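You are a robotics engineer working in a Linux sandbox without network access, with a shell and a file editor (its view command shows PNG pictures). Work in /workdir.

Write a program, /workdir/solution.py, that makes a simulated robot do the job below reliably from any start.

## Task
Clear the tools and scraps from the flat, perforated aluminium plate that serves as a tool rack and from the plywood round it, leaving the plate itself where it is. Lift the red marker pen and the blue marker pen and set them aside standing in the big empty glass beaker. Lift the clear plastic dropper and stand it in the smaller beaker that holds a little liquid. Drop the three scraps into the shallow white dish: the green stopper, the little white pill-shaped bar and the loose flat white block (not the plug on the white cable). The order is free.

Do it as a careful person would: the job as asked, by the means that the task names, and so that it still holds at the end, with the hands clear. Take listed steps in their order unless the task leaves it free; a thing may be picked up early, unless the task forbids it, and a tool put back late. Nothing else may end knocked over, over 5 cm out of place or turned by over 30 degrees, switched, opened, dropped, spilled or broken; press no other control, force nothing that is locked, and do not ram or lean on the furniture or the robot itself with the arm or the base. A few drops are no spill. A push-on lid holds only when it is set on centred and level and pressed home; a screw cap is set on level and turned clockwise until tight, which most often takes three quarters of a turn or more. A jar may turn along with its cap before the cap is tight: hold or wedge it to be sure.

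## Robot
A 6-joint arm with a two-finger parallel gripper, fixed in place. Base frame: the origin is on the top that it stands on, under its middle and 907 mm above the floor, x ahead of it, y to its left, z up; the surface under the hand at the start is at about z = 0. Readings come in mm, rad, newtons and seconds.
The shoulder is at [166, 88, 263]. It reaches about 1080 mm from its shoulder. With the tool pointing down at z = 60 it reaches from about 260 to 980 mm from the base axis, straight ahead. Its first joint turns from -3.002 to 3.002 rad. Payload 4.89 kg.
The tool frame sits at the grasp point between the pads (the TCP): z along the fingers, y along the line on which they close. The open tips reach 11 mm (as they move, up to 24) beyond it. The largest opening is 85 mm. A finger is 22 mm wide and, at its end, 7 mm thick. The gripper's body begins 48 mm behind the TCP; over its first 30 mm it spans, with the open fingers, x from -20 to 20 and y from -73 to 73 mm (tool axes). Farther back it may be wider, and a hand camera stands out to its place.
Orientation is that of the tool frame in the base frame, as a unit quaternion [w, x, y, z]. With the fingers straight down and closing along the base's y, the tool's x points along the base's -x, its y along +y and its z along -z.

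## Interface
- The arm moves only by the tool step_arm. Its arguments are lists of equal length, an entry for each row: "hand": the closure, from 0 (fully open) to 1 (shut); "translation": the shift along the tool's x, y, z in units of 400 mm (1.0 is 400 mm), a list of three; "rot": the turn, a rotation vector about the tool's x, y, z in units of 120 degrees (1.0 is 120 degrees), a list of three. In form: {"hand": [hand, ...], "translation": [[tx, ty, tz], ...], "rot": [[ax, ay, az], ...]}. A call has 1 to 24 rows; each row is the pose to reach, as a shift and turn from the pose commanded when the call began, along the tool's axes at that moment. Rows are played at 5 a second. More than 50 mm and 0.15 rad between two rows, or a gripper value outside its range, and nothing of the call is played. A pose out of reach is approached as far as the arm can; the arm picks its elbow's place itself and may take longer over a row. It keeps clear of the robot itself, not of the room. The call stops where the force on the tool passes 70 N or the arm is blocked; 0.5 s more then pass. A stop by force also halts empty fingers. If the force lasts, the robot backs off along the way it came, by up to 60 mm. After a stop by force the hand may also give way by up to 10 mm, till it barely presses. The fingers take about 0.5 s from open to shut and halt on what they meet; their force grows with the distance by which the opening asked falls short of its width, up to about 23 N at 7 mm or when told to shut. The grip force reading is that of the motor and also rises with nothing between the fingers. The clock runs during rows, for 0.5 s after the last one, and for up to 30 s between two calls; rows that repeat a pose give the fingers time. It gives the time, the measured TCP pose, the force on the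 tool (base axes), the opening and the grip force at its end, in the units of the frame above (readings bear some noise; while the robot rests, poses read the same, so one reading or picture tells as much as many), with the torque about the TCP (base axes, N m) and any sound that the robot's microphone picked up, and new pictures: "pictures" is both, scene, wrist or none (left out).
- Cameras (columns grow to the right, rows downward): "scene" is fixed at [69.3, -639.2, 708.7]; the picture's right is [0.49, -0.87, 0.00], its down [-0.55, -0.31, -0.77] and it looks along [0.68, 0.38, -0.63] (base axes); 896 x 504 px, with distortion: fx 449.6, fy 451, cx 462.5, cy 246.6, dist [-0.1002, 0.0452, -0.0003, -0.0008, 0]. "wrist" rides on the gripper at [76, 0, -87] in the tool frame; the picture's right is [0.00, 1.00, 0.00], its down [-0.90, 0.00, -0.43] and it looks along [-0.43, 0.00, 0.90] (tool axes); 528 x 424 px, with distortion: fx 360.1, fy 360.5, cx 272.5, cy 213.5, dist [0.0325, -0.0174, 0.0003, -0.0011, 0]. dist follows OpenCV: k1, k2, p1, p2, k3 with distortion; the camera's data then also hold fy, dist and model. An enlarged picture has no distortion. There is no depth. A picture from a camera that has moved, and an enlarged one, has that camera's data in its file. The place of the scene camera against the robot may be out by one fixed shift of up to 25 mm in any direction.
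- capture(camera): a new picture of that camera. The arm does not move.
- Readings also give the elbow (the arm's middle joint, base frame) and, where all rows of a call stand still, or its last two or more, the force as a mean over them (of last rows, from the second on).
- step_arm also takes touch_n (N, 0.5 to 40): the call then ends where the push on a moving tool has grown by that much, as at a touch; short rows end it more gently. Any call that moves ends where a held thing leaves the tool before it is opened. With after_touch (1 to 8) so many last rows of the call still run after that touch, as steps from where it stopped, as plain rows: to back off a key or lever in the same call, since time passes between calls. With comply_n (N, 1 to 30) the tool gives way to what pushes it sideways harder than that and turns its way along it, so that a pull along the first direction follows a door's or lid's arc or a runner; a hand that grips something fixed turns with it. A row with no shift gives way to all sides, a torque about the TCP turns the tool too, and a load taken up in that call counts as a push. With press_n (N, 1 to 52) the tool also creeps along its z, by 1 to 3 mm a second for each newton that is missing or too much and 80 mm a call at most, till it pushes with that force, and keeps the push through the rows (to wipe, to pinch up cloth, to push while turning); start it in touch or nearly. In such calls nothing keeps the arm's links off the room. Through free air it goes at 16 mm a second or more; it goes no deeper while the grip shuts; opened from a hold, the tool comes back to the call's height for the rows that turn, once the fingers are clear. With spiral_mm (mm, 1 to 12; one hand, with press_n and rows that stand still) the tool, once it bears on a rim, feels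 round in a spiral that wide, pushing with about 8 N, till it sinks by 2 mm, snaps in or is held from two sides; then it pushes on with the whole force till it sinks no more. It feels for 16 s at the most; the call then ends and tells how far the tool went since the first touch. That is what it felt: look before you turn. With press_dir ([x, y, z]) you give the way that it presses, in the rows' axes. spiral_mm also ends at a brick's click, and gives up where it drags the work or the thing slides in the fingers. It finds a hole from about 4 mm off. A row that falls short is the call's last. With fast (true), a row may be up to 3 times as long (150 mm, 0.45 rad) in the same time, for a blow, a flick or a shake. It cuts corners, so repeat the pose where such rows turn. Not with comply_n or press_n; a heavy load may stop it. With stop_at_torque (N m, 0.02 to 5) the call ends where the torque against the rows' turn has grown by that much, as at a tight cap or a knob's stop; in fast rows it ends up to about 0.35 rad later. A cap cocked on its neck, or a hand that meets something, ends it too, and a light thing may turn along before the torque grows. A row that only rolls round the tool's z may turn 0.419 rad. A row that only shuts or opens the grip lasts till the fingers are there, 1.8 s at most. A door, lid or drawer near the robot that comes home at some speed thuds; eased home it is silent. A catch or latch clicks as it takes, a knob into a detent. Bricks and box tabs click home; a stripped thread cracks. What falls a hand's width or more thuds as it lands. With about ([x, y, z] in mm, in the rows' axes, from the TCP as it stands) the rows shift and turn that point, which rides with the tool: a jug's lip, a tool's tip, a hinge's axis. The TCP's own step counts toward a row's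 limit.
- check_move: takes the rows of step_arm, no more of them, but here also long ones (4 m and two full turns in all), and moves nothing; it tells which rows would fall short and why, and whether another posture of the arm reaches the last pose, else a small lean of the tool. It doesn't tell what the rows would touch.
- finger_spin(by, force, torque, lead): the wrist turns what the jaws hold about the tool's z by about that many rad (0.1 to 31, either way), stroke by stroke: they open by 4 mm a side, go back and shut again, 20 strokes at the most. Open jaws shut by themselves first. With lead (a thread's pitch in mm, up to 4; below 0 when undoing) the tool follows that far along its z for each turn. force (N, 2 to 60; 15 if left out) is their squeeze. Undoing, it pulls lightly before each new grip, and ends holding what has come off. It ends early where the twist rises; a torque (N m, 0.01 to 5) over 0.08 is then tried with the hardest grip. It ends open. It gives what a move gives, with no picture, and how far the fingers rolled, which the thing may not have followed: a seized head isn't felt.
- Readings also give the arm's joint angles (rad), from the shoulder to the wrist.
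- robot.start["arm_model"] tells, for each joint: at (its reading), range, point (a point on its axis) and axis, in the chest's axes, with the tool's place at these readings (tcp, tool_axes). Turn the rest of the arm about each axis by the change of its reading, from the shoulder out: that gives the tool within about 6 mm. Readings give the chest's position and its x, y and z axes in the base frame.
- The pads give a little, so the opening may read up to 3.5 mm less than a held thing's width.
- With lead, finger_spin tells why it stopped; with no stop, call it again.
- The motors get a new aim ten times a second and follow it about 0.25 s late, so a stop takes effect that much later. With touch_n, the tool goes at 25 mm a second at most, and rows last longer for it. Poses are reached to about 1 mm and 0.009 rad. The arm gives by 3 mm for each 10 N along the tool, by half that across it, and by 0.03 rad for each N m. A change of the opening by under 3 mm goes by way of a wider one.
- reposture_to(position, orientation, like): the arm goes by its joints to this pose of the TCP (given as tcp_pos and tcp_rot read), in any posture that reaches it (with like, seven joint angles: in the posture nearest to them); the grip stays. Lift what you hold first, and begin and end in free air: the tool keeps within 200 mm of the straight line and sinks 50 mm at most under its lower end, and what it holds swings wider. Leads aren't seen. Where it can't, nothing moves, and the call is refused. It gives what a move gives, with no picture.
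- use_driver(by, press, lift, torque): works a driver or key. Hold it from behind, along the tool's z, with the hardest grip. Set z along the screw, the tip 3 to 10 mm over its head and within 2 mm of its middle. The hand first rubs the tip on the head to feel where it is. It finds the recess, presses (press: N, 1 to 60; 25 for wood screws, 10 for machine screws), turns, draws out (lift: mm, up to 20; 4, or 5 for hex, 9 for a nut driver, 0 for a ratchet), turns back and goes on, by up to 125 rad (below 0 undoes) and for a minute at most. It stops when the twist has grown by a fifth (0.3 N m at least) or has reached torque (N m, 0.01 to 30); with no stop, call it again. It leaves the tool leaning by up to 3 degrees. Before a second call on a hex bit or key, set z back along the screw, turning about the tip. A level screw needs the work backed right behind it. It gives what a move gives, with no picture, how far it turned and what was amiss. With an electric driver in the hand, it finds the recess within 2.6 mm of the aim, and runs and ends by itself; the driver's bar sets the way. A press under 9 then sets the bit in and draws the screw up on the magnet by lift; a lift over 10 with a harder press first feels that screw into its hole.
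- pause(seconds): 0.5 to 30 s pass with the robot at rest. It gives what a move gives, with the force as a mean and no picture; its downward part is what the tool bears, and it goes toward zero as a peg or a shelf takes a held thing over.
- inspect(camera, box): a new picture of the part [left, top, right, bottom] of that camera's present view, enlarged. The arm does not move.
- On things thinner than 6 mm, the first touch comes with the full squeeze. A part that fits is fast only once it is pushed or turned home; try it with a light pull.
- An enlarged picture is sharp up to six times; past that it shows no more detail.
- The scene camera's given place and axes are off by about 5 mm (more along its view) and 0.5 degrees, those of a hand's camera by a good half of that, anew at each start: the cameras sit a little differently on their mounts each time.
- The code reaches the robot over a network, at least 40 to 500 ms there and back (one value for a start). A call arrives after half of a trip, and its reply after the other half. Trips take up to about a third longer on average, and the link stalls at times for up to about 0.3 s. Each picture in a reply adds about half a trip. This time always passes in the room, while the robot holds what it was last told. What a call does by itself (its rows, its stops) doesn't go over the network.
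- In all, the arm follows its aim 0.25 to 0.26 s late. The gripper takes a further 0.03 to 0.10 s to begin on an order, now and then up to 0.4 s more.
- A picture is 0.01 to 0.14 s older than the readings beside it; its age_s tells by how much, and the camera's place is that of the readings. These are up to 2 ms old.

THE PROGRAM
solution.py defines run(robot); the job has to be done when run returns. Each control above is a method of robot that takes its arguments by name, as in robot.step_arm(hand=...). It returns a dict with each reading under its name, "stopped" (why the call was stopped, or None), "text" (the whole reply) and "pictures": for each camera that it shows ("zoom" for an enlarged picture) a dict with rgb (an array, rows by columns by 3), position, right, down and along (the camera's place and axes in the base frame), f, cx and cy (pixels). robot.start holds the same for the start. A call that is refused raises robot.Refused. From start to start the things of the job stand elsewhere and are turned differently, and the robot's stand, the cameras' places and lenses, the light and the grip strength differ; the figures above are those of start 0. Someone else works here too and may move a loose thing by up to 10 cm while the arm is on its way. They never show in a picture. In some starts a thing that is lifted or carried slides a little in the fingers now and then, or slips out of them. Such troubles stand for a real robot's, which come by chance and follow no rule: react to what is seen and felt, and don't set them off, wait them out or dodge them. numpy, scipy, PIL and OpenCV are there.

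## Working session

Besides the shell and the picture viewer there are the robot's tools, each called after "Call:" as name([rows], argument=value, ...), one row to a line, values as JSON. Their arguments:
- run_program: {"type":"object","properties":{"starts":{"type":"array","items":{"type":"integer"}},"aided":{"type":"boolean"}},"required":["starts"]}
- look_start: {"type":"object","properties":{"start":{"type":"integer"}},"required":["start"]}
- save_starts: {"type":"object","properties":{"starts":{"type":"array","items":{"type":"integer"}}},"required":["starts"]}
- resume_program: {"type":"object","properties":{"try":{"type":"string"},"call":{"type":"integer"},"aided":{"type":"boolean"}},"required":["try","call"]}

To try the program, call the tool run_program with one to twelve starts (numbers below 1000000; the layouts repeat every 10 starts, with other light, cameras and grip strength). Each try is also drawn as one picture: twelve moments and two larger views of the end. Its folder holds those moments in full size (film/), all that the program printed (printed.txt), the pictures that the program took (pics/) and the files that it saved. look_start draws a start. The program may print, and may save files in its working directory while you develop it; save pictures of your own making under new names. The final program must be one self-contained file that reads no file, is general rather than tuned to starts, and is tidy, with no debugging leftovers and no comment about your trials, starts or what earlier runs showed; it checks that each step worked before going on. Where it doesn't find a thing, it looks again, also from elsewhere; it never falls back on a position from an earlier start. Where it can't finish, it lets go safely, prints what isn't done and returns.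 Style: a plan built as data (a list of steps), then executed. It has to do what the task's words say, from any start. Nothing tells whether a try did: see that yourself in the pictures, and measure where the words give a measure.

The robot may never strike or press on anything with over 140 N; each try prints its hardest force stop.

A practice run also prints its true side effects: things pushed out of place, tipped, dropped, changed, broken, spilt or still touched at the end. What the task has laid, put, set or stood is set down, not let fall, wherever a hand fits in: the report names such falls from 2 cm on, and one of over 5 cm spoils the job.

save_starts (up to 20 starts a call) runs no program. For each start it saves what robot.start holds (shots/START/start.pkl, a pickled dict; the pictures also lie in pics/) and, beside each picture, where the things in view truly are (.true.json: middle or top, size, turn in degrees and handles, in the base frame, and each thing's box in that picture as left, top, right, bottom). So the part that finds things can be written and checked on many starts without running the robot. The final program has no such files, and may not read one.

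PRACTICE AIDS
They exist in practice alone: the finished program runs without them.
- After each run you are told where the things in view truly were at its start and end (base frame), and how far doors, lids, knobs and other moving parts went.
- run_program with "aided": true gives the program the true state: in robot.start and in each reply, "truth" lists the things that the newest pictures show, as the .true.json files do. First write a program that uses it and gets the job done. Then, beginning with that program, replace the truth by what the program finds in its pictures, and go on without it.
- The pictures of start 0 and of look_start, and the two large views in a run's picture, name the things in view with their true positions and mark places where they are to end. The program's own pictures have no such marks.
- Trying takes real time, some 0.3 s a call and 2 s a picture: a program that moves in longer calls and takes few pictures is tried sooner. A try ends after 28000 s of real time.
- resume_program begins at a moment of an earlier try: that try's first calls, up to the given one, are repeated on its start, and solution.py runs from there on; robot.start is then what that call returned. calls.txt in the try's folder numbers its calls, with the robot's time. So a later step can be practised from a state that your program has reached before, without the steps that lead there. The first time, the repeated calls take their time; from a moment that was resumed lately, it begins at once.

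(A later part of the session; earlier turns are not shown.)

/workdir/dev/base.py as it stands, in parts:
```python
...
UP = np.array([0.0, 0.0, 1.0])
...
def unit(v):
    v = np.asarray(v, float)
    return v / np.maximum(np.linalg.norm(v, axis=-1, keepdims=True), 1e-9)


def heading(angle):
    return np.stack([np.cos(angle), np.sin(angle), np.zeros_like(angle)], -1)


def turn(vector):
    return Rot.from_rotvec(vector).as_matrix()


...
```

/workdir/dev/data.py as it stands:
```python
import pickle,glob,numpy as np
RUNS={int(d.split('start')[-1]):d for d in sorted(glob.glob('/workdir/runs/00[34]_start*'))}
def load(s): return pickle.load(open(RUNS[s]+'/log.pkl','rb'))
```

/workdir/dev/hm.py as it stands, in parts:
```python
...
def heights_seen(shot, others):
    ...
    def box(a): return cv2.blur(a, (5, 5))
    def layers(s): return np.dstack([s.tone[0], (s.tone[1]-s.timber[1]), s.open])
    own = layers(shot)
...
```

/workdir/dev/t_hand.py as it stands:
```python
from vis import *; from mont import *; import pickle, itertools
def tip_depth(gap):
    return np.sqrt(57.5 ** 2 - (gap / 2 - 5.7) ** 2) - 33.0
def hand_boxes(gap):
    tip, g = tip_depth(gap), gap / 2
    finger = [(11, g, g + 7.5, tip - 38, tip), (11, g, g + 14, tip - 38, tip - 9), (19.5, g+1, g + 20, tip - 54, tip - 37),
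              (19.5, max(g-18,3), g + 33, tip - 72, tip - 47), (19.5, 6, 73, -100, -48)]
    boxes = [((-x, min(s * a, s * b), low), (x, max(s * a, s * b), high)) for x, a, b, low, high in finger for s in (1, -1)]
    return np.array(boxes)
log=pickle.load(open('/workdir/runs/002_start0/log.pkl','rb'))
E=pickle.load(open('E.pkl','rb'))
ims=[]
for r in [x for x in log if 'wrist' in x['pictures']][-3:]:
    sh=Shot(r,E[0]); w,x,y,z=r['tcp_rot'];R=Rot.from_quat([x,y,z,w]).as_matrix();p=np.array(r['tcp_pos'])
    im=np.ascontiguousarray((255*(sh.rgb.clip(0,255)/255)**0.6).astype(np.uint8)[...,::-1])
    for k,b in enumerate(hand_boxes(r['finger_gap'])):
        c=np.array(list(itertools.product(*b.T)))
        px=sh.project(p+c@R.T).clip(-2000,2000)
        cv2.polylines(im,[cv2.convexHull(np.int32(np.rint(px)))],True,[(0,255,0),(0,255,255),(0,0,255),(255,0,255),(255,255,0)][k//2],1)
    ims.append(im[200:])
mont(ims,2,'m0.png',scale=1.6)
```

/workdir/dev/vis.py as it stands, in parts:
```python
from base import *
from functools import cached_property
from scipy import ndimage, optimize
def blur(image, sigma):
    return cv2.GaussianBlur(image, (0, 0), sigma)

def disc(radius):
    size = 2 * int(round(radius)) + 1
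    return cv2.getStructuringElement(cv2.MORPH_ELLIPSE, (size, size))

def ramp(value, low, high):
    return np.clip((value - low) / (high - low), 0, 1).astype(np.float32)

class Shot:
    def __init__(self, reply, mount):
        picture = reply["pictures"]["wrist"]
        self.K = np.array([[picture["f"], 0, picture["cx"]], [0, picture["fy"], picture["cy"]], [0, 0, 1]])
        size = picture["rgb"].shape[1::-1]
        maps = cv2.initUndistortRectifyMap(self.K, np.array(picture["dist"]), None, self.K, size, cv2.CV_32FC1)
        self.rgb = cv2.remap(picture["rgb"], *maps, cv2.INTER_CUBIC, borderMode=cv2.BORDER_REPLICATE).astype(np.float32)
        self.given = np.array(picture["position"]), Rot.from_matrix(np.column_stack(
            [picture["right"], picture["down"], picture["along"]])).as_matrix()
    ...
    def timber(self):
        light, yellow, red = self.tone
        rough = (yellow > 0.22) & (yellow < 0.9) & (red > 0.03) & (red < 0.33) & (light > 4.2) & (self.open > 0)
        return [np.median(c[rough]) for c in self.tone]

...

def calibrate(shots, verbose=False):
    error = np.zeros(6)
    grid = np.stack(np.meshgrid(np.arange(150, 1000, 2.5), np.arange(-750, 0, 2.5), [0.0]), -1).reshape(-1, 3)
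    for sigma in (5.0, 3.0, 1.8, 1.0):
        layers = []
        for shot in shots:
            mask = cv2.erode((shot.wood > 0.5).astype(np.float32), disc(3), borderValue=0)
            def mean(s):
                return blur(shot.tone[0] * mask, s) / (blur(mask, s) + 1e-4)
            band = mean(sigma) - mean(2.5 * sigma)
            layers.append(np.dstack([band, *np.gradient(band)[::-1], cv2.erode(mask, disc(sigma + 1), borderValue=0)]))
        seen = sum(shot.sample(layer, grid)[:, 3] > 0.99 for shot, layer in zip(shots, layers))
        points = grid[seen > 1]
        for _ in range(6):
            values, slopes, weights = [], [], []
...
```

View /workdir/dev/m0.png

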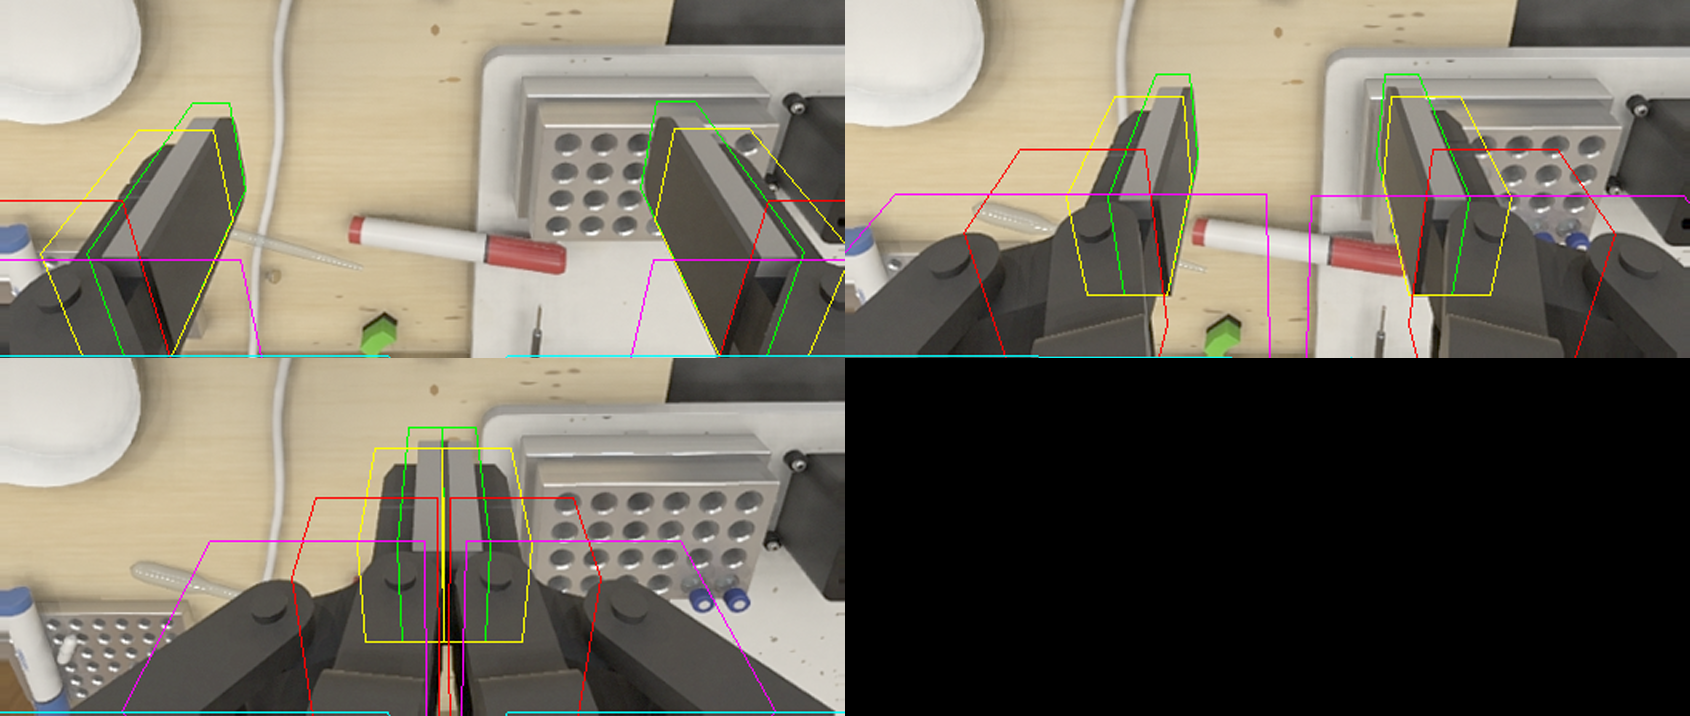

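```bash
cd /workdir/dev; python3 - <<'EOF'
s=open('vis.py').read()
a=s.index('class Shot:'); b=s.index('def calibrate')
new='''def tip_depth(gap):
    """How far the fingertips reach beyond the TCP at this opening."""
    return np.sqrt(57.5 ** 2 - (gap / 2 - 5.7) ** 2) - 33.0


def finger_boxes(gap):
    """Pads, fingers and linkage as boxes (low corner, high corner) in the tool frame."""
    tip, half = tip_depth(gap), gap / 2
    parts = [(11, half, half + 7.5, tip - 38, tip), (11, half, half + 14, tip - 38, tip - 10),
             (14, half, half + 19, tip - 54, tip - 33), (20, max(half - 6, 3), half + 38, tip - 80, tip - 51)]
    return [np.array([(-x, min(s * a, s * b), low), (x, max(s * a, s * b), high)])
            for x, a, b, low, high in parts for s in (1, -1)]


def pose_of(reply):
    w, x, y, z = reply["tcp_rot"]
    return np.array(reply["tcp_pos"], float), Rot.from_quat([x, y, z, w]).as_matrix()


class Shot:
    """One undistorted picture of the hand camera, with its colours measured against the plywood's."""

    def __init__(self, reply, error, timber=None):
        picture = reply["pictures"]["wrist"]
        self.K = np.array([[picture["f"], 0, picture["cx"]], [0, picture["fy"], picture["cy"]], [0, 0, 1]])
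        size = picture["rgb"].shape[1::-1]
        maps = cv2.initUndistortRectifyMap(self.K, np.array(picture["dist"]), None, self.K, size, cv2.CV_32FC1)
        self.rgb = cv2.remap(picture["rgb"], *maps, cv2.INTER_CUBIC, borderMode=cv2.BORDER_REPLICATE).astype(np.float32)
        axes = np.column_stack([picture["right"], picture["down"], picture["along"]])
        self.given = np.array(picture["position"]), Rot.from_matrix(axes).as_matrix()
        self.hand, self.gap = pose_of(reply), reply["finger_gap"]
        self.mount(error)
        self.open = self.past_fingers(1 if error.any() else 14)
        r, g, b = np.log(blur(self.rgb, 0.6) + 6).transpose(2, 0, 1)
        tone = np.dstack([(r + g + b) / 3, (r + g) / 2 - b, r - g])
        usual, leeway = ([4.9, 0.45, 0.17], [0.7, 0.25, 0.13]) if timber is None else (timber, [0.6, 0.13, 0.06])
        plywood = (abs(tone - usual) < leeway).all(2) & (self.open > 0)
        self.timber = np.median(tone[plywood], 0) if plywood.mean() > 0.04 else np.array(usual)
        self.light, self.yellow, self.red = np.float32(tone - self.timber).transpose(2, 0, 1).copy()
        self.layers = {}

    def past_fingers(self, margin):
        mask = np.ones(self.rgb.shape[:2], np.float32)
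        for box in finger_boxes(self.gap):
            corners = np.array(list(itertools.product(*box.T))) @ self.hand[1].T + self.hand[0]
            cv2.fillConvexPoly(mask, cv2.convexHull(np.int32(self.project(corners).clip(-3000, 3000))), 0)
        return cv2.erode(mask, disc(margin + 1), borderValue=0)

    def mount(self, error):
        self.eye = self.given[0] + self.given[1] @ error[:3]
        self.axes = self.given[1] @ turn(error[3:])

    def project(self, points):
        local = (points - self.eye) @ (self.axes @ self.K.T)
        return local[..., :2] / np.maximum(local[..., 2:], 1.0)

    def on_level(self, pixels, z):
        flat = (np.asarray(pixels, float) - self.K[:2, 2]) / np.diag(self.K)[:2]
        rays = flat @ self.axes[:, :2].T + self.axes[:, 2]
        return self.eye + rays * ((z - self.eye[2]) / np.minimum(rays[..., 2], -1e-3))[..., None]

    def at(self, image, pixels):
        count = pixels.size // 2
        flat = np.zeros((-(-count // 1024), 1024, 2), np.float32)
        flat.reshape(-1, 2)[:count] = pixels.reshape(-1, 2)
        values = cv2.remap(image, flat, None, cv2.INTER_LINEAR)
        return values.reshape(-1, *image.shape[2:])[:count].reshape(pixels.shape[:-1] + image.shape[2:])

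    def sample(self, image, points):
        return self.at(image, self.project(points))

    def layer(self, name):
        """The named kind of evidence, paired with the mask of what the fingers leave in view."""
        if name not in self.layers:
            self.layers[name] = np.dstack([np.float32(LAYERS[name](self)), self.open])
        return self.layers[name]


def colourless(s):
    return ramp(s.yellow, -0.14, -0.23) * ramp(s.yellow, -0.62, -0.48)


LAYERS = {
    "wood": lambda s: ramp(s.yellow, -0.17, -0.09) * ramp(s.red, -0.15, -0.08) * ramp(s.red, 0.3, 0.15) * ramp(s.yellow, 0.35, 0.25),
    "red": lambda s: ramp(s.red - 0.3 * s.yellow, 0.15, 0.6),
    "blue": lambda s: ramp(s.yellow, -0.42, -0.8),
    "green": lambda s: ramp(s.red - 0.4 * s.yellow, -0.2, -0.65) * ramp(s.yellow, -0.3, -0.1),
    "white": lambda s: colourless(s) * ramp(s.light, -0.3, 0.05),
    "bright": lambda s: (s.light - 0.8 * np.clip(s.yellow, -0.33, 0.1)) / 0.35,
    "grey": lambda s: np.clip(-s.yellow, -0.08, 0.24) / 0.13,
    "veil": lambda s: ramp(s.yellow, -0.06, -0.13) * ramp(s.yellow, -0.3, -0.24) * ramp(s.light, 0.25, 0.08) * ramp(s.light, -0.6, -0.35),
    "line": lambda s: ramp(cv2.morphologyEx(s.light, cv2.MORPH_BLACKHAT, disc(4)), 0.04, 0.35),
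    "near line": lambda s: blur(cv2.dilate(s.layer("line")[..., 0], disc(1)), 0.8),
}


'''
s=s[:a]+new+s[b:]
s=s.replace('from functools import cached_property','import itertools').replace('(shot.wood > 0.5).astype(np.float32)','np.float32(shot.layer("wood").min(2) > 0.5)').replace('shot.tone[0]','shot.light')
open('vis.py','w').write(s)
h=open('hm.py').read().replace('s.tone[0], (s.tone[1]-s.timber[1])','s.light, s.yellow'); open('hm.py','w').write(h)
EOF
cat > fit.py <<'EOF'
from vis import *
from collections import namedtuple
from dataclasses import dataclass, field

RANDOM = np.random.default_rng(0)

Clue = namedtuple("Clue", "layer points normals weight drop")


def patch(layer, along, across=(0,), z=0.0, weight=1.0):
    """Places where the layer has to be high."""
    points = np.array([(u, v, z) for u in along for v in across], float)
    return Clue(layer, points, None, weight, 0.0)


def edge(layer, points, normals, weight=1.0, drop=0.0):
    """Places on an outline, where the layer has to fall toward the outside."""
    points = np.array(points, float)
    return Clue(layer, points, np.broadcast_to(np.array(normals, float), points.shape), weight, drop)


def flanks(layer, along, radius, z=0.0, weight=1.0, drop=0.0):
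    along, radius = np.broadcast_arrays(along, radius)
    return [edge(layer, [(u, side * r, z) for u, r in zip(along, radius)], (0, side, 0), weight, drop) for side in (1, -1)]


def butt(layer, at, across, z=0.0, weight=1.0, drop=0.0):
    return edge(layer, [(at, v, z) for v in across], (np.sign(at), 0, 0), weight, drop)


def circle(radius, z=0.0, first=0.0, last=2 * np.pi, count=12):
    return heading(np.linspace(first, last, count, endpoint=False)) * radius + UP * z


@dataclass
class Shape:
    size: tuple
    clues: list
    key: tuple
    levels: tuple
    headings: np.ndarray
    round: bool = False
    least: float = 0.55
    profile: tuple = ()


def pen_shape(colour):
    clues = [patch(colour, (-60, -50, -40, -28), (-4, 4)), patch(colour, (63,), (-4, 0, 4)),
             patch("white", (-12, 0, 8, 36, 44, 54), (-3, 3)),
             *flanks(colour, (-60, -50, -40, -30, -24), 8.7, weight=0.5), *flanks(colour, (62, 65), 8.0, weight=0.5),
             *flanks("bright", (-12, 0, 12, 24, 36, 48), 7.8, weight=0.25),
             butt(colour, -67.5, (-3, 0, 3), weight=0.5), butt(colour, 67.5, (-4, 0, 4), weight=0.5),
             edge(colour, [(-20.8, v, 6) for v in (-4, 0, 4)], (1, 0, 0), 0.5),
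             edge(colour, [(59.2, v, 6) for v in (-4, 0, 4)], (-1, 0, 0), 0.5)]
    return Shape((135, 17.5, 17.5), clues, (colour, -44, 4), (9, 21), np.arange(0, 360, 5), True,
                 profile=((-67.5, -21, -20, 67.5), (9, 9, 8.3, 8.3)))


def dropper_shape():
    profile = (-77.5, -70, -38, -28, 35, 77.5), (3, 6.4, 6.4, 3.6, 3.6, 1.8)
    def sides(*along):
        return flanks("grey", along, np.interp(along, *profile), weight=0.6)
    clues = [patch("veil", (-68, -60, -52, -44), (-3.5, 3.5)), patch("veil", (-25, -12, 0, 12, 25, 40, 55)),
             *sides(-68, -60, -52, -44, -39), *sides(-26, -18, -8, 4, 16, 28, 42, 56, 68),
             butt("grey", -76, (-1, 1), weight=0.6)]
    return Shape((155, 12.7, 12.7), clues, ("veil", -55, 2.5), (7, 17), np.arange(0, 360, 2.5), True, profile=profile)


def bar_shape():
    clues = [patch("white", (-8, -4, 4, 8), (-1.5, 1.5)), *flanks("bright", (-7, -3.5, 0, 3.5, 7), 4.0),
             butt("bright", -12.2, (-1.2, 0, 1.2)), butt("bright", 12.2, (-1.2, 0, 1.2))]
    return Shape((25, 8.5, 8.5), clues, ("white", 0, 1.5), (4.3, 16.3), np.arange(0, 180, 15), True,
                 profile=((-12.5, 12.5), (4.3, 4.3)))


def box_shape(inside, outline, length, width, height, drop):
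    along, across, top = np.linspace(-0.36, 0.36, 5) * length, np.linspace(-0.28, 0.28, 3) * width, height / 2
    clues = [patch(inside, along, across, top), *flanks(outline, along, width / 2, top, drop=drop),
             butt(outline, -length / 2, across, top, drop=drop), butt(outline, length / 2, across, top, drop=drop)]
    return Shape((length, width, height), clues, (inside, 0, width / 2 - 3.5), (top, top + 12), np.arange(0, 180, 12))


def dish_shape():
    arcs = [circle(66.5, 9.5, a, a + np.pi / 2, 8) for a in np.arange(4) * np.pi / 2]
    clues = [Clue("white", np.vstack([circle(30), circle(52)]), None, 2, 0.0)]
    clues += [edge("bright", arc, unit(arc * [1, 1, 0])) for arc in arcs]
    return Shape((135, 135, 19), clues, ("white", 0, 45), (9.5,), np.zeros(1))


def beaker_shape(radius, height):
    top = height / 2
    arcs = [circle(radius - 1, top - 1, a, a + np.pi / 2, 9) for a in np.arange(4) * np.pi / 2]
    clues = [Clue("near line", arc, None, 0.5, 0.0) for arc in arcs] + [Clue("line", np.vstack(arcs), None, 1, 0.0)]
    clues += [Clue("wood", circle(radius + 12, -top, count=16), None, 1, 0.0), Clue("wood", circle(radius + 7, top, count=16), None, 0.5, 0.0)]
    return Shape((2 * radius, 2 * radius, height), clues, None, (top,), np.zeros(1), least=0.4)


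SHAPES = {
    "red pen": pen_shape("red"),
    "blue pen": pen_shape("blue"),
    "dropper": dropper_shape(),
    "stopper": box_shape("green", "green", 23, 12.5, 19, 13),
    "bar": bar_shape(),
    "block": box_shape("white", "bright", 40, 20, 8, 0),
    "dish": dish_shape(),
    "big beaker": beaker_shape(35.3, 95),
    "small beaker": beaker_shape(28, 73),
}


def agreement(shape, poses, shots, spans=(1.2, 3.0), detail=False):
    """How well the pictures bear out each pose (middle and long axis) of a shape, from 0 to 1."""
    centre, axis = poses[:, :3], unit(poses[:, 3:])
    sums = [np.zeros((2, len(poses), len(clue.points))) for clue in shape.clues]
    for shot in shots:
        across = unit(np.cross(shot.eye - centre if shape.round else UP, axis))
        frame = np.stack([axis, across, np.cross(axis, across)], 1)
        for clue, total in zip(shape.clues, sums):
            layer, points = shot.layer(clue.layer), centre[:, None] + clue.points @ frame
            if clue.normals is None:
                value, seen = np.moveaxis(shot.sample(layer, points), -1, 0)
            else:
                normals = clue.normals @ frame
                if clue.drop:
                    points[..., 2] -= clue.drop * (((shot.eye - points) * normals).sum(-1) > 0)
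                value, seen = 0, 1
                for span in spans:
                    inner, outer = (shot.sample(layer, points + normals * s) for s in (-span, span))
                    value = value + np.tanh(1.5 * (inner[..., 0] - outer[..., 0])) / len(spans) / 0.9
                    seen = np.minimum(seen, np.minimum(inner[..., 1], outer[..., 1]))
            total += [value * (seen > 0.99), seen > 0.99]
    parts = [((total[0] + UNSEEN * 0.2) / (total[1] + 0.2)).mean(1).clip(0.04, None) for total in sums]
    if detail: return np.array(parts).T
    return np.exp(np.average(np.log(parts), 0, [clue.weight for clue in shape.clues]))

UNSEEN = 0.35

def climb(score, start, spread, rounds=9, tries=120):
    """Random search that narrows round its best guesses."""
    best, value, scatter = np.array(start, float), -np.inf, np.diag(np.square(spread))
    for _ in range(rounds):
        guesses = RANDOM.multivariate_normal(best, scatter, tries, method="eigh")
        guesses[0] = best
        values = score(guesses)
        elite = guesses[np.argsort(-values)[:tries // 8]]
        scatter = 0.25 * scatter + 0.75 * (elite - best).T @ (elite - best) / len(elite)
        best = elite.mean(0)
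    return best, score(best[None])[0]


@dataclass
class Found:
    name: str
    centre: np.ndarray
    axis: np.ndarray
    score: float

    @property
    def shape(self):
        return SHAPES[self.name]


def refine(found, shots, reach=3.0, rise=True):
    shape = found.shape
    lying = len(shape.levels) > 1
    swing = 2.5 * reach / shape.size[0] * lying
    spread = [reach, reach, 3.0 * rise * lying, swing * 0.7, swing * 0.7, 0.06 * rise * (shape.size[0] > 100) * lying]
    pose, score = climb(lambda poses: agreement(shape, poses, shots), [*found.centre, *found.axis], spread)
    return Found(found.name, pose[:3], unit(pose[3:]), score)


def search(name, shots, area, keep=4, allowed=None):
    """The best places for the named thing within an area (x0, y0, x1, y1), best first."""
    shape = SHAPES[name]
    layer, offset, radius = shape.key or (None, 0, 0)
    pitch = 2.5 if shape.size[1] < 100 else 5
    grid = np.stack(np.meshgrid(np.arange(area[0], area[2], pitch), np.arange(area[1], area[3], pitch), shape.levels), -1).reshape(-1, 3)
    if allowed is not None:
        grid = grid[allowed(grid)]
    if layer:
        top = UP * (0 if shape.round else shape.size[2] / 2)
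        core = sum(shot.sample(shot.layer(layer), grid + top).prod(1, keepdims=True) for shot in shots)
        grid = grid[core[:, 0] > 0.5]
        if not len(grid): return []
        def share(ring):
            found = np.array([shot.sample(shot.layer(layer), grid[:, None] + top + ring) for shot in shots])
            return found.prod(-1).sum(0) / (found[..., 1].sum(0) + 0.2)
        merit = share(circle(radius, count=8)).mean(1) - 0.7 * share(circle(max(1.2 * shape.size[1], 12) if radius < 30 else 80, count=12)).mean(1)
        grid = grid[np.argsort(-merit)[:30000 // len(shape.headings)]]
    else:
        ring = circle(shape.size[0] / 2 - 1, shape.size[2] / 2 - 1, count=10)
        found = sum(shot.sample(shot.layer("near line"), grid[:, None] + ring) for shot in shots).sum(1)
        wood = sum(shot.sample(shot.layer("wood"), grid[:, None] + 1.4 * ring * [1, 1, -0.7]) for shot in shots).sum(1)
        grid = grid[np.argsort(-found[:, 0] * wood[:, 0] / (found[:, 1] + 5) / (wood[:, 1] + 5))[:3000]]
    axes = np.tile(heading(np.radians(shape.headings)), (len(grid), 1))
    poses = np.hstack([np.repeat(grid, len(shape.headings), 0) - offset * axes, axes])
    scores = np.concatenate([agreement(shape, part, shots, (3.5,)) for part in np.array_split(poses, len(poses) // 3000 + 1)])
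    results = []
    for _ in range(keep):
        if scores.max() < 0.15:
            break
        best = poses[scores.argmax()]
        results.append(refine(Found(name, best[:3], best[3:], 0), shots))
        scores[np.linalg.norm(poses[:, :2] - best[:2], axis=1) < 15] = 0
    return sorted(results, key=lambda found: -found.score)
EOF
cat >> data.py <<'EOF'
KEY={'dropper':'dropper','stopper':'stopper','bar':'stir','block':'spacer','dish':'boat','big beaker':'lab beaker','small beaker':'small beaker','red pen':'pen','blue pen':'pen'}
def true_of(truth,name,near):
    c=[(n,t) for n,t in truth.items() if KEY[name] in n]
    return min(c,key=lambda x:np.linalg.norm(np.array(x[1]['centre'])-near))
def err(f,t):
    y=np.degrees(np.arctan2(f.axis[1],f.axis[0])); dy=(y-t['yaw']+90)%180-90
    return '%s yaw %5.1f pitch %4.1f'%(np.array2string(f.centre-t['centre'],precision=1,suppress_small=True,floatmode='fixed'),dy,np.degrees(np.arcsin(f.axis[2])))
EOF
cat > t_fit.py <<'EOF'
from fit import *; from data import *; import time,sys
E=pickle.load(open('E.pkl','rb'))
np.set_printoptions(precision=2,suppress=True,linewidth=170)
names=sys.argv[1].split(',') if len(sys.argv)>1 else SHAPES
for name in names:
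  print(name)
  for s in RUNS:
    log,truth=load(s)
    shots=[Shot(r,E[s]) for r in log if r['tag'] in('survey',)]
    t=time.time(); res=search(name,shots,(150,-720,1020,0)); t=time.time()-t
    if not res: print(s,'none'); continue
    f=res[0]; n,tr=true_of(truth,name,f.centre)
    others=[r for r in res if np.linalg.norm(r.centre-f.centre)>15]
    close=[Shot(r,E[s]) for r in log if r['tag']==n]
    line='%3d %.1fs %.2f %s next %s'%(s,t,f.score,err(f,tr),'%.2f %s'%(others[0].score,others[0].centre.round()) if others else '')
    if close:
        g=refine(f,close); line+=' | %.2f %s'%(g.score,err(g,tr))
    print(line)
EOF
python3 t_fit.py "red pen,blue pen,dropper,stopper,bar" > o1.txt & python3 t_fit.py "block,dish,big beaker,small beaker" > o2.txt; wait; cat o1.txt o2.txt
```

```text
red pen
  0 2.1s 0.91 [ 0.9 -0.9  3.1] yaw  -0.1 pitch -10.5 next 0.50 [584. -80.  34.] | 0.91 [ 2.2 -0.2  0.9] yaw  -0.4 pitch -6.5
  1 1.5s 0.82 [0.8 0.6 2.6] yaw  -0.4 pitch  7.6 next 0.27 [ 646. -172.   14.] | 0.93 [1.7 0.9 2.4] yaw  -0.4 pitch  6.9
 12 1.6s 0.93 [-1.0  1.2  0.9] yaw   0.5 pitch -3.5 next 0.43 [ 821. -230.   20.] | 0.94 [-2.0  1.0  4.1] yaw   0.2 pitch -2.0
 13 1.5s 0.90 [ 0.9 -0.3  2.1] yaw  -0.0 pitch  2.1 next 0.25 [ 668. -306.   11.] | 0.94 [0.4 0.0 3.4] yaw  -0.3 pitch -0.2
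 14 1.5s 0.92 [-0.2 -0.9  2.6] yaw   0.1 pitch  8.9 next 0.42 [ 834. -137.   25.] | 0.94 [-0.2 -0.3  3.9] yaw  -0.6 pitch  6.3
 15 1.7s 0.92 [-1.7  0.7  0.3] yaw  -0.1 pitch -5.1 next 0.27 [778. -97.  15.] | 0.94 [-2.7  0.4  4.0] yaw  -0.1 pitch -2.7
 16 1.7s 0.92 [ 0.8 -0.1 -0.5] yaw  -0.9 pitch  3.7 next 0.26 [ 719. -101.    8.] | 0.94 [ 0.1 -0.3  3.6] yaw  -0.4 pitch  0.2
 17 1.5s 0.92 [0.1 0.6 1.3] yaw  -0.2 pitch -0.3 next 0.26 [ 566. -221.    9.] | 0.94 [0.4 1.1 3.1] yaw  -0.0 pitch -2.0
 18 1.6s 0.92 [ 1.7 -1.5 -0.0] yaw  -0.7 pitch  1.5 next 0.32 [597. -82.  17.] | 0.93 [ 0.7 -1.2  3.4] yaw   0.1 pitch  0.8
 19 1.6s 0.92 [-1.6 -1.2  2.1] yaw   0.4 pitch  1.5 next 0.26 [ 721. -232.   12.] | 0.90 [-1.0 -0.7  3.3] yaw   0.4 pitch  3.2
blue pen
  0 1.6s 0.94 [-1.1  0.3  1.0] yaw   1.0 pitch -2.1 next 0.32 [456. -53.  42.] | 0.94 [-0.7  0.4  2.9] yaw   0.9 pitch -2.4
  1 2.0s 0.93 [ 0.3 -0.0  2.9] yaw  -0.7 pitch  5.0 next 0.30 [ 853. -379.   31.] | 0.95 [0.6 0.4 4.5] yaw  -1.2 pitch  4.2
 12 1.5s 0.95 [-0.6  0.0  1.5] yaw  -0.9 pitch -1.0 next 0.35 [517.  10.   7.] | 0.96 [-0.7  0.3  4.4] yaw  -1.0 pitch -0.8
 13 1.6s 0.92 [0.7 0.3 1.2] yaw  -0.6 pitch -3.0 next 0.29 [493. -36.  46.] | 0.95 [0.4 0.6 2.0] yaw  -0.6 pitch -3.1
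 14 1.6s 0.93 [-2.1  0.6  0.2] yaw   0.7 pitch -2.3 next 0.26 [ 897. -358.   20.] | 0.95 [-2.5  1.3  1.4] yaw   0.9 pitch -2.8
 15 1.9s 0.94 [-2.1  0.7  0.8] yaw   0.7 pitch -3.0 next 0.34 [464.   5.  17.] | 0.95 [-3.4  1.1  3.3] yaw   0.2 pitch -1.8
 16 1.6s 0.94 [-1.3  0.3  0.7] yaw   0.6 pitch -2.2 next 0.26 [464. -47.  30.] | 0.95 [-2.1  0.7  2.7] yaw   0.5 pitch -2.3
 17 1.7s 0.94 [1.0 0.6 1.1] yaw  -0.7 pitch  5.2 next 0.32 [518.   9.  26.] | 0.95 [0.3 0.7 4.3] yaw  -0.9 pitch  4.8
 18 1.5s 0.90 [-1.0  0.4  0.3] yaw   0.4 pitch -2.0 next 0.37 [412. -25.  19.] | 0.93 [-1.8  1.0  3.4] yaw   0.1 pitch -1.3
 19 1.5s 0.91 [0.5 0.7 2.6] yaw  -0.3 pitch  5.3 next 0.43 [ 848. -351.   20.] | 0.95 [0.4 0.5 3.9] yaw  -0.4 pitch  5.7
dropper
  0 1.5s 0.93 [ 1.6  1.2 -1.9] yaw  -2.5 pitch  1.6 next 0.69 [ 882. -134.   16.] | 0.96 [2.6 0.7 0.2] yaw  -2.5 pitch  2.8
  1 1.5s 0.93 [ 1.3  0.5 -1.3] yaw   0.4 pitch -1.6 next 0.62 [ 682. -324.    5.] | 0.99 [ 1.5 -0.3 -2.9] yaw  -0.0 pitch -3.1
 12 1.4s 0.95 [ 0.9  0.4 -3.4] yaw   0.2 pitch -1.8 next 0.60 [ 799. -223.    2.] | 0.99 [-0.4 -0.5 -3.1] yaw   0.1 pitch -2.5
 13 1.4s 0.93 [ 0.4  0.5 -3.3] yaw   0.3 pitch -2.1 next 0.71 [ 885. -135.   16.] | 0.98 [-0.4 -0.0 -2.6] yaw   0.1 pitch -2.5
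 14 1.3s 0.93 [ 0.4 -1.7 -3.0] yaw  -0.1 pitch -3.6 next 0.71 [ 919. -173.   17.] | 0.93 [ 0.4  0.0 -4.2] yaw  -0.0 pitch -3.3
 15 1.3s 0.91 [ 0.2 -0.0 -2.7] yaw   0.2 pitch -1.8 next 0.69 [884. -65.  17.] | 0.98 [-1.0 -0.1 -0.1] yaw   0.1 pitch -2.2
 16 1.4s 0.96 [-0.7 -0.7 -2.3] yaw  -0.6 pitch -2.7 next 0.70 [ 885. -136.   16.] | 0.98 [-1.3  0.4 -3.0] yaw  -0.7 pitch -1.2
 17 1.4s 0.94 [-0.8  1.2  0.4] yaw   1.1 pitch -3.0 next 0.70 [ 921. -100.   16.] | 0.99 [-0.9 -0.8  0.5] yaw   1.1 pitch -0.9
 18 1.6s 0.80 [-1.3 -2.6 -1.9] yaw   1.7 pitch  3.6 next 0.69 [ 541. -387.    5.] | 0.90 [ 3.9 -2.1  0.3] yaw   2.2 pitch  9.4
 19 1.4s 0.85 [ 2.0 -1.5 -0.3] yaw  -2.1 pitch -1.7 next 0.62 [ 658. -280.    3.] | 0.96 [ 1.8 -2.0 -1.0] yaw  -2.2 pitch -2.7
stopper
  0 0.3s 0.93 [ 0.7 -0.2 -3.9] yaw -88.6 pitch  0.0 next  | 0.96 [ 1.5 -0.1 -1.3] yaw -89.8 pitch  0.0
  1 0.3s 0.93 [ 1.0 -0.7 -2.0] yaw -89.2 pitch  0.0 next  | 0.93 [ 1.8 -0.2 -2.1] yaw  89.3 pitch  0.0
 12 0.3s 0.85 [ 1.0  0.4 -3.6] yaw  87.5 pitch  0.0 next  | 0.92 [-0.4 -0.1  0.2] yaw -89.9 pitch  0.0
 13 0.2s 0.91 [ 0.1  0.6 -1.8] yaw -88.6 pitch  0.0 next  | 0.94 [-0.1  0.5 -0.2] yaw -89.5 pitch  0.0
 14 0.4s 0.93 [-0.9 -1.6 -3.2] yaw -89.6 pitch  0.0 next  | 0.95 [-0.6 -1.3 -3.2] yaw -89.5 pitch  0.0
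 15 0.4s 0.92 [-0.3 -0.2 -3.4] yaw  88.7 pitch  0.0 next  | 0.95 [-1.2 -0.2 -0.5] yaw  89.3 pitch  0.0
 16 0.3s 0.89 [ 0.1 -0.2 -3.7] yaw -89.5 pitch  0.0 next  | 0.92 [-0.6 -0.2 -0.6] yaw  89.5 pitch  0.0
 17 0.4s 0.89 [ 0.2  0.3 -2.1] yaw -88.4 pitch  0.0 next  | 0.96 [-0.9  0.3  1.4] yaw -89.4 pitch  0.0
 18 0.3s 0.88 [ 1.1 -0.2 -3.4] yaw -87.1 pitch  0.0 next  | 0.91 [ 0.7 -0.1 -0.8] yaw  89.3 pitch  0.0
 19 0.3s 0.90 [ 1.8  1.7 -3.3] yaw  86.9 pitch  0.0 next  | 0.90 [0.2 1.3 1.6] yaw  89.3 pitch  0.0
bar
  0 0.9s 1.04 [-1.1 -0.7  2.2] yaw  -0.3 pitch  0.0 next 0.91 [ 938. -106.   19.] | 1.02 [ 0.3 -0.5  1.4] yaw   2.6 pitch  0.0
  1 0.9s 1.04 [-0.6 -0.4  2.4] yaw   1.0 pitch  0.0 next 0.94 [ 976. -140.   18.] | 1.04 [-0.0  0.2  3.0] yaw   2.0 pitch  0.0
 12 0.8s 1.01 [0.0 0.1 1.3] yaw   1.2 pitch  0.0 next 0.92 [ 570. -332.    4.] | 1.02 [-0.6 -0.2  2.2] yaw   0.2 pitch  0.0
 13 0.9s 1.05 [-1.3 -0.4  1.8] yaw  -5.7 pitch  0.0 next 0.94 [ 940. -104.   18.] | 1.04 [-0.8 -0.8  0.8] yaw  -2.1 pitch  0.0
 14 0.9s 1.04 [-1.4 -1.0  1.8] yaw   0.0 pitch  0.0 next 0.93 [ 976. -141.   16.] | 1.04 [-1.0 -0.2  1.6] yaw   0.1 pitch  0.0
 15 0.8s 1.04 [-1.0 -0.6  1.2] yaw  -2.3 pitch  0.0 next 0.91 [939. -34.  17.] | 1.04 [-1.0 -0.4  0.3] yaw  -1.6 pitch  0.0
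 16 0.9s 1.00 [-1.3 -1.9  3.5] yaw  -4.4 pitch  0.0 next 0.93 [ 940. -105.   17.] | 1.04 [-0.4 -0.4  1.4] yaw   0.1 pitch  0.0
 17 0.9s 1.04 [-0.6 -0.5  1.4] yaw  -1.3 pitch  0.0 next 0.94 [976. -68.  17.] | 1.04 [-0.3 -0.6 -0.2] yaw  -0.3 pitch  0.0
 18 0.9s 1.02 [-0.3 -1.4  1.8] yaw   0.2 pitch  0.0 next 0.93 [905. -69.  16.] | 1.03 [-0.2 -0.8  1.0] yaw  -0.1 pitch  0.0
 19 0.9s 1.04 [-0.4 -0.8  2.0] yaw   0.6 pitch  0.0 next 0.93 [ 939. -105.   19.] | 1.03 [ 0.5 -1.0  0.1] yaw   1.8 pitch  0.0
block
  0 1.6s 1.04 [-0.8 -1.1 -1.5] yaw   0.2 pitch  0.0 next 0.78 [ 877. -304.   21.] | 1.04 [ 0.5 -1.3 -3.1] yaw   0.9 pitch  0.0
  1 1.5s 1.04 [ 0.7 -0.3 -1.1] yaw   0.8 pitch  0.0 next 0.76 [ 847. -404.   20.] | 1.04 [ 1.5 -0.2 -2.5] yaw   0.5 pitch  0.0
 12 0.9s 1.04 [-0.9 -0.1 -1.1] yaw   0.3 pitch  0.0 next 0.75 [ 822. -334.   10.] | 1.04 [-0.9  0.1 -3.0] yaw   0.2 pitch  0.0
 13 0.9s 1.03 [-0.6 -0.6 -1.3] yaw   0.6 pitch  0.0 next 0.68 [ 807. -366.    7.] | 1.03 [-0.6 -0.4 -1.6] yaw   0.7 pitch  0.0
 14 1.0s 1.03 [-0.1 -0.8 -1.2] yaw   0.6 pitch  0.0 next 0.72 [ 824. -171.   12.] | 1.03 [-0.1 -0.1 -2.4] yaw  -0.1 pitch  0.0
 15 1.0s 1.04 [-1.3 -1.1 -1.4] yaw  -0.0 pitch  0.0 next 0.68 [ 543. -140.    7.] | 1.04 [-1.2 -0.8 -2.4] yaw  -0.0 pitch  0.0
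 16 1.7s 1.04 [-0.6 -0.7 -1.2] yaw  -0.4 pitch  0.0 next 0.74 [ 876. -306.   20.] | 1.04 [-0.2 -0.5 -2.2] yaw  -0.6 pitch  0.0
 17 1.0s 1.02 [-0.1  0.2 -2.3] yaw   1.1 pitch  0.0 next 0.74 [ 839. -329.   17.] | 1.04 [-0.1  0.2 -2.4] yaw   0.7 pitch  0.0
 18 1.1s 1.03 [ 0.0 -0.8 -1.4] yaw  -0.1 pitch  0.0 next 0.67 [ 844. -270.   17.] | 1.04 [-0.0 -0.2 -1.2] yaw   0.3 pitch  0.0
 19 1.0s 1.05 [ 0.2  0.1 -1.1] yaw   0.3 pitch  0.0 next 0.70 [ 714. -208.    9.] | 1.04 [ 1.3  0.1 -2.9] yaw   0.1 pitch  0.0
dish
  0 0.4s 0.90 [-0.8 -0.5 -0.5] yaw  45.0 pitch  0.0 next 0.45 [635. -42.  10.]
  1 0.5s 0.91 [-0.5 -0.0 -0.5] yaw  45.0 pitch  0.0 next 0.42 [634. -43.  10.]
 12 0.3s 0.89 [-0.6 -0.1 -0.5] yaw  45.0 pitch  0.0 next 0.36 [669.  -6.  10.]
 13 0.4s 0.91 [-0.6 -0.1 -0.5] yaw  45.0 pitch  0.0 next 0.45 [633. -45.  10.]
 14 0.4s 0.91 [-0.9 -0.0 -0.5] yaw  45.0 pitch  0.0 next 0.43 [633. -44.  10.]
 15 0.4s 0.89 [-1.9 -0.0 -0.5] yaw -45.0 pitch  0.0 next 0.47 [486. -21.  10.]
 16 0.4s 0.90 [-1.2 -0.4 -0.5] yaw  45.0 pitch  0.0 next 0.44 [634. -44.  10.]
 17 0.4s 0.90 [-0.0  0.5 -0.5] yaw  45.0 pitch  0.0 next 0.39 [665. -12.  10.]
 18 0.5s 0.89 [-0.7 -0.5 -0.5] yaw  45.0 pitch  0.0 next 0.44 [599. -10.  10.]
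 19 0.4s 0.88 [-0.5  0.4 -0.5] yaw  45.0 pitch  0.0 next 0.43 [634. -44.  10.]
big beaker
  0 1.0s 0.86 [-1.5 -1.4 -0.5] yaw -36.0 pitch  0.0 next 0.47 [937. -11.  48.] | 0.84 [-1.0 -1.6 -0.5] yaw -36.0 pitch  0.0
  1 1.1s 0.90 [ 0.8 -1.2 -0.5] yaw -89.0 pitch  0.0 next 0.50 [961. -49.  48.] | 0.86 [ 0.9 -1.2 -0.5] yaw -89.0 pitch  0.0
 12 1.1s 0.74 [ 0.3  1.2 -0.5] yaw  88.0 pitch  0.0 next 0.50 [957. -12.  48.] | 0.84 [-0.3  1.4 -0.5] yaw  88.0 pitch  0.0
 13 1.0s 0.89 [-0.9 -0.1 -0.5] yaw  36.0 pitch  0.0 next 0.48 [944.  11.  48.] | 0.84 [-1.0  0.5 -0.5] yaw  36.0 pitch  0.0
 14 1.0s 0.92 [ 1.1 -0.5 -0.5] yaw  17.0 pitch  0.0 next 0.48 [970. -22.  48.] | 0.87 [ 0.8  0.0 -0.5] yaw  17.0 pitch  0.0
 15 1.0s 0.92 [-1.1 -1.8 -0.5] yaw -53.0 pitch  0.0 next 0.44 [1005.  -30.   48.] | 0.85 [-1.3 -2.5 -0.5] yaw -53.0 pitch  0.0
 16 1.0s 0.72 [ 2.0 -0.0 -0.5] yaw   4.0 pitch  0.0 next 0.47 [ 199. -326.   48.] | 0.88 [ 1.6  0.1 -0.5] yaw   4.0 pitch  0.0
 17 1.0s 0.90 [-0.6  0.3 -0.5] yaw  -3.0 pitch  0.0 next 0.50 [958. -16.  48.] | 0.85 [-1.2  0.8 -0.5] yaw  -3.0 pitch  0.0
 18 0.9s 0.73 [-1.0 -2.5 -0.5] yaw -50.0 pitch  0.0 next 0.46 [987. -34.  48.] | 0.81 [-1.4 -2.1 -0.5] yaw -50.0 pitch  0.0
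 19 1.0s 0.93 [-0.3 -1.2 -0.5] yaw -35.0 pitch  0.0 next 0.48 [950.  33.  48.] | 0.86 [ 0.7 -1.1 -0.5] yaw -35.0 pitch  0.0
small beaker
  0 0.9s 0.70 [-0.6 -0.4 -0.5] yaw  46.0 pitch  0.0 next 0.46 [1020.  -41.   36.] | 0.66 [ 1.7 -0.2 -0.5] yaw  46.0 pitch  0.0
  1 0.9s 0.63 [ 0.7  1.1 -0.5] yaw  36.0 pitch  0.0 next 0.56 [ 330. -378.   36.] | 0.63 [ 0.9 -1.1 -0.5] yaw  36.0 pitch  0.0
 12 1.0s 0.63 [ 0.2  0.2 -0.5] yaw  56.0 pitch  0.0 next 0.56 [ 279. -313.   36.] | 0.62 [ 1.4  0.6 -0.5] yaw  56.0 pitch  0.0
 13 0.9s 0.70 [ 0.2  0.7 -0.5] yaw -40.0 pitch  0.0 next 0.52 [ 296. -317.   36.] | 0.69 [ 1.0 -0.4 -0.5] yaw -40.0 pitch  0.0
 14 0.9s 0.63 [ 0.2 -0.3 -0.5] yaw  46.0 pitch  0.0 next 0.51 [ 351. -380.   36.] | 0.60 [ 0.2 -1.3 -0.5] yaw  46.0 pitch  0.0
 15 1.0s 0.71 [-0.6 -0.3 -0.5] yaw   7.0 pitch  0.0 next 0.55 [ 437. -259.   36.] | 0.76 [-0.2 -1.2 -0.5] yaw   7.0 pitch  0.0
 16 1.0s 0.66 [-0.8 -0.6 -0.5] yaw   5.0 pitch  0.0 next 0.55 [ 233. -328.   36.] | 0.64 [-0.2 -1.2 -0.5] yaw   5.0 pitch  0.0
 17 0.9s 0.63 [-0.0  0.1 -0.5] yaw -22.0 pitch  0.0 next 0.57 [ 308. -326.   36.] | 0.62 [ 1.0 -0.3 -0.5] yaw -22.0 pitch  0.0
 18 1.0s 0.65 [ 0.0 -0.8 -0.5] yaw -23.0 pitch  0.0 next 0.46 [1012.  -37.   36.] | 0.57 [ 0.4 -0.9 -0.5] yaw -23.0 pitch  0.0
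 19 1.0s 0.69 [ 0.5  0.8 -0.5] yaw -42.0 pitch  0.0 next 0.54 [ 348. -421.   36.] | 0.69 [ 1.6 -0.7 -0.5] yaw -42.0 pitch  0.0
```

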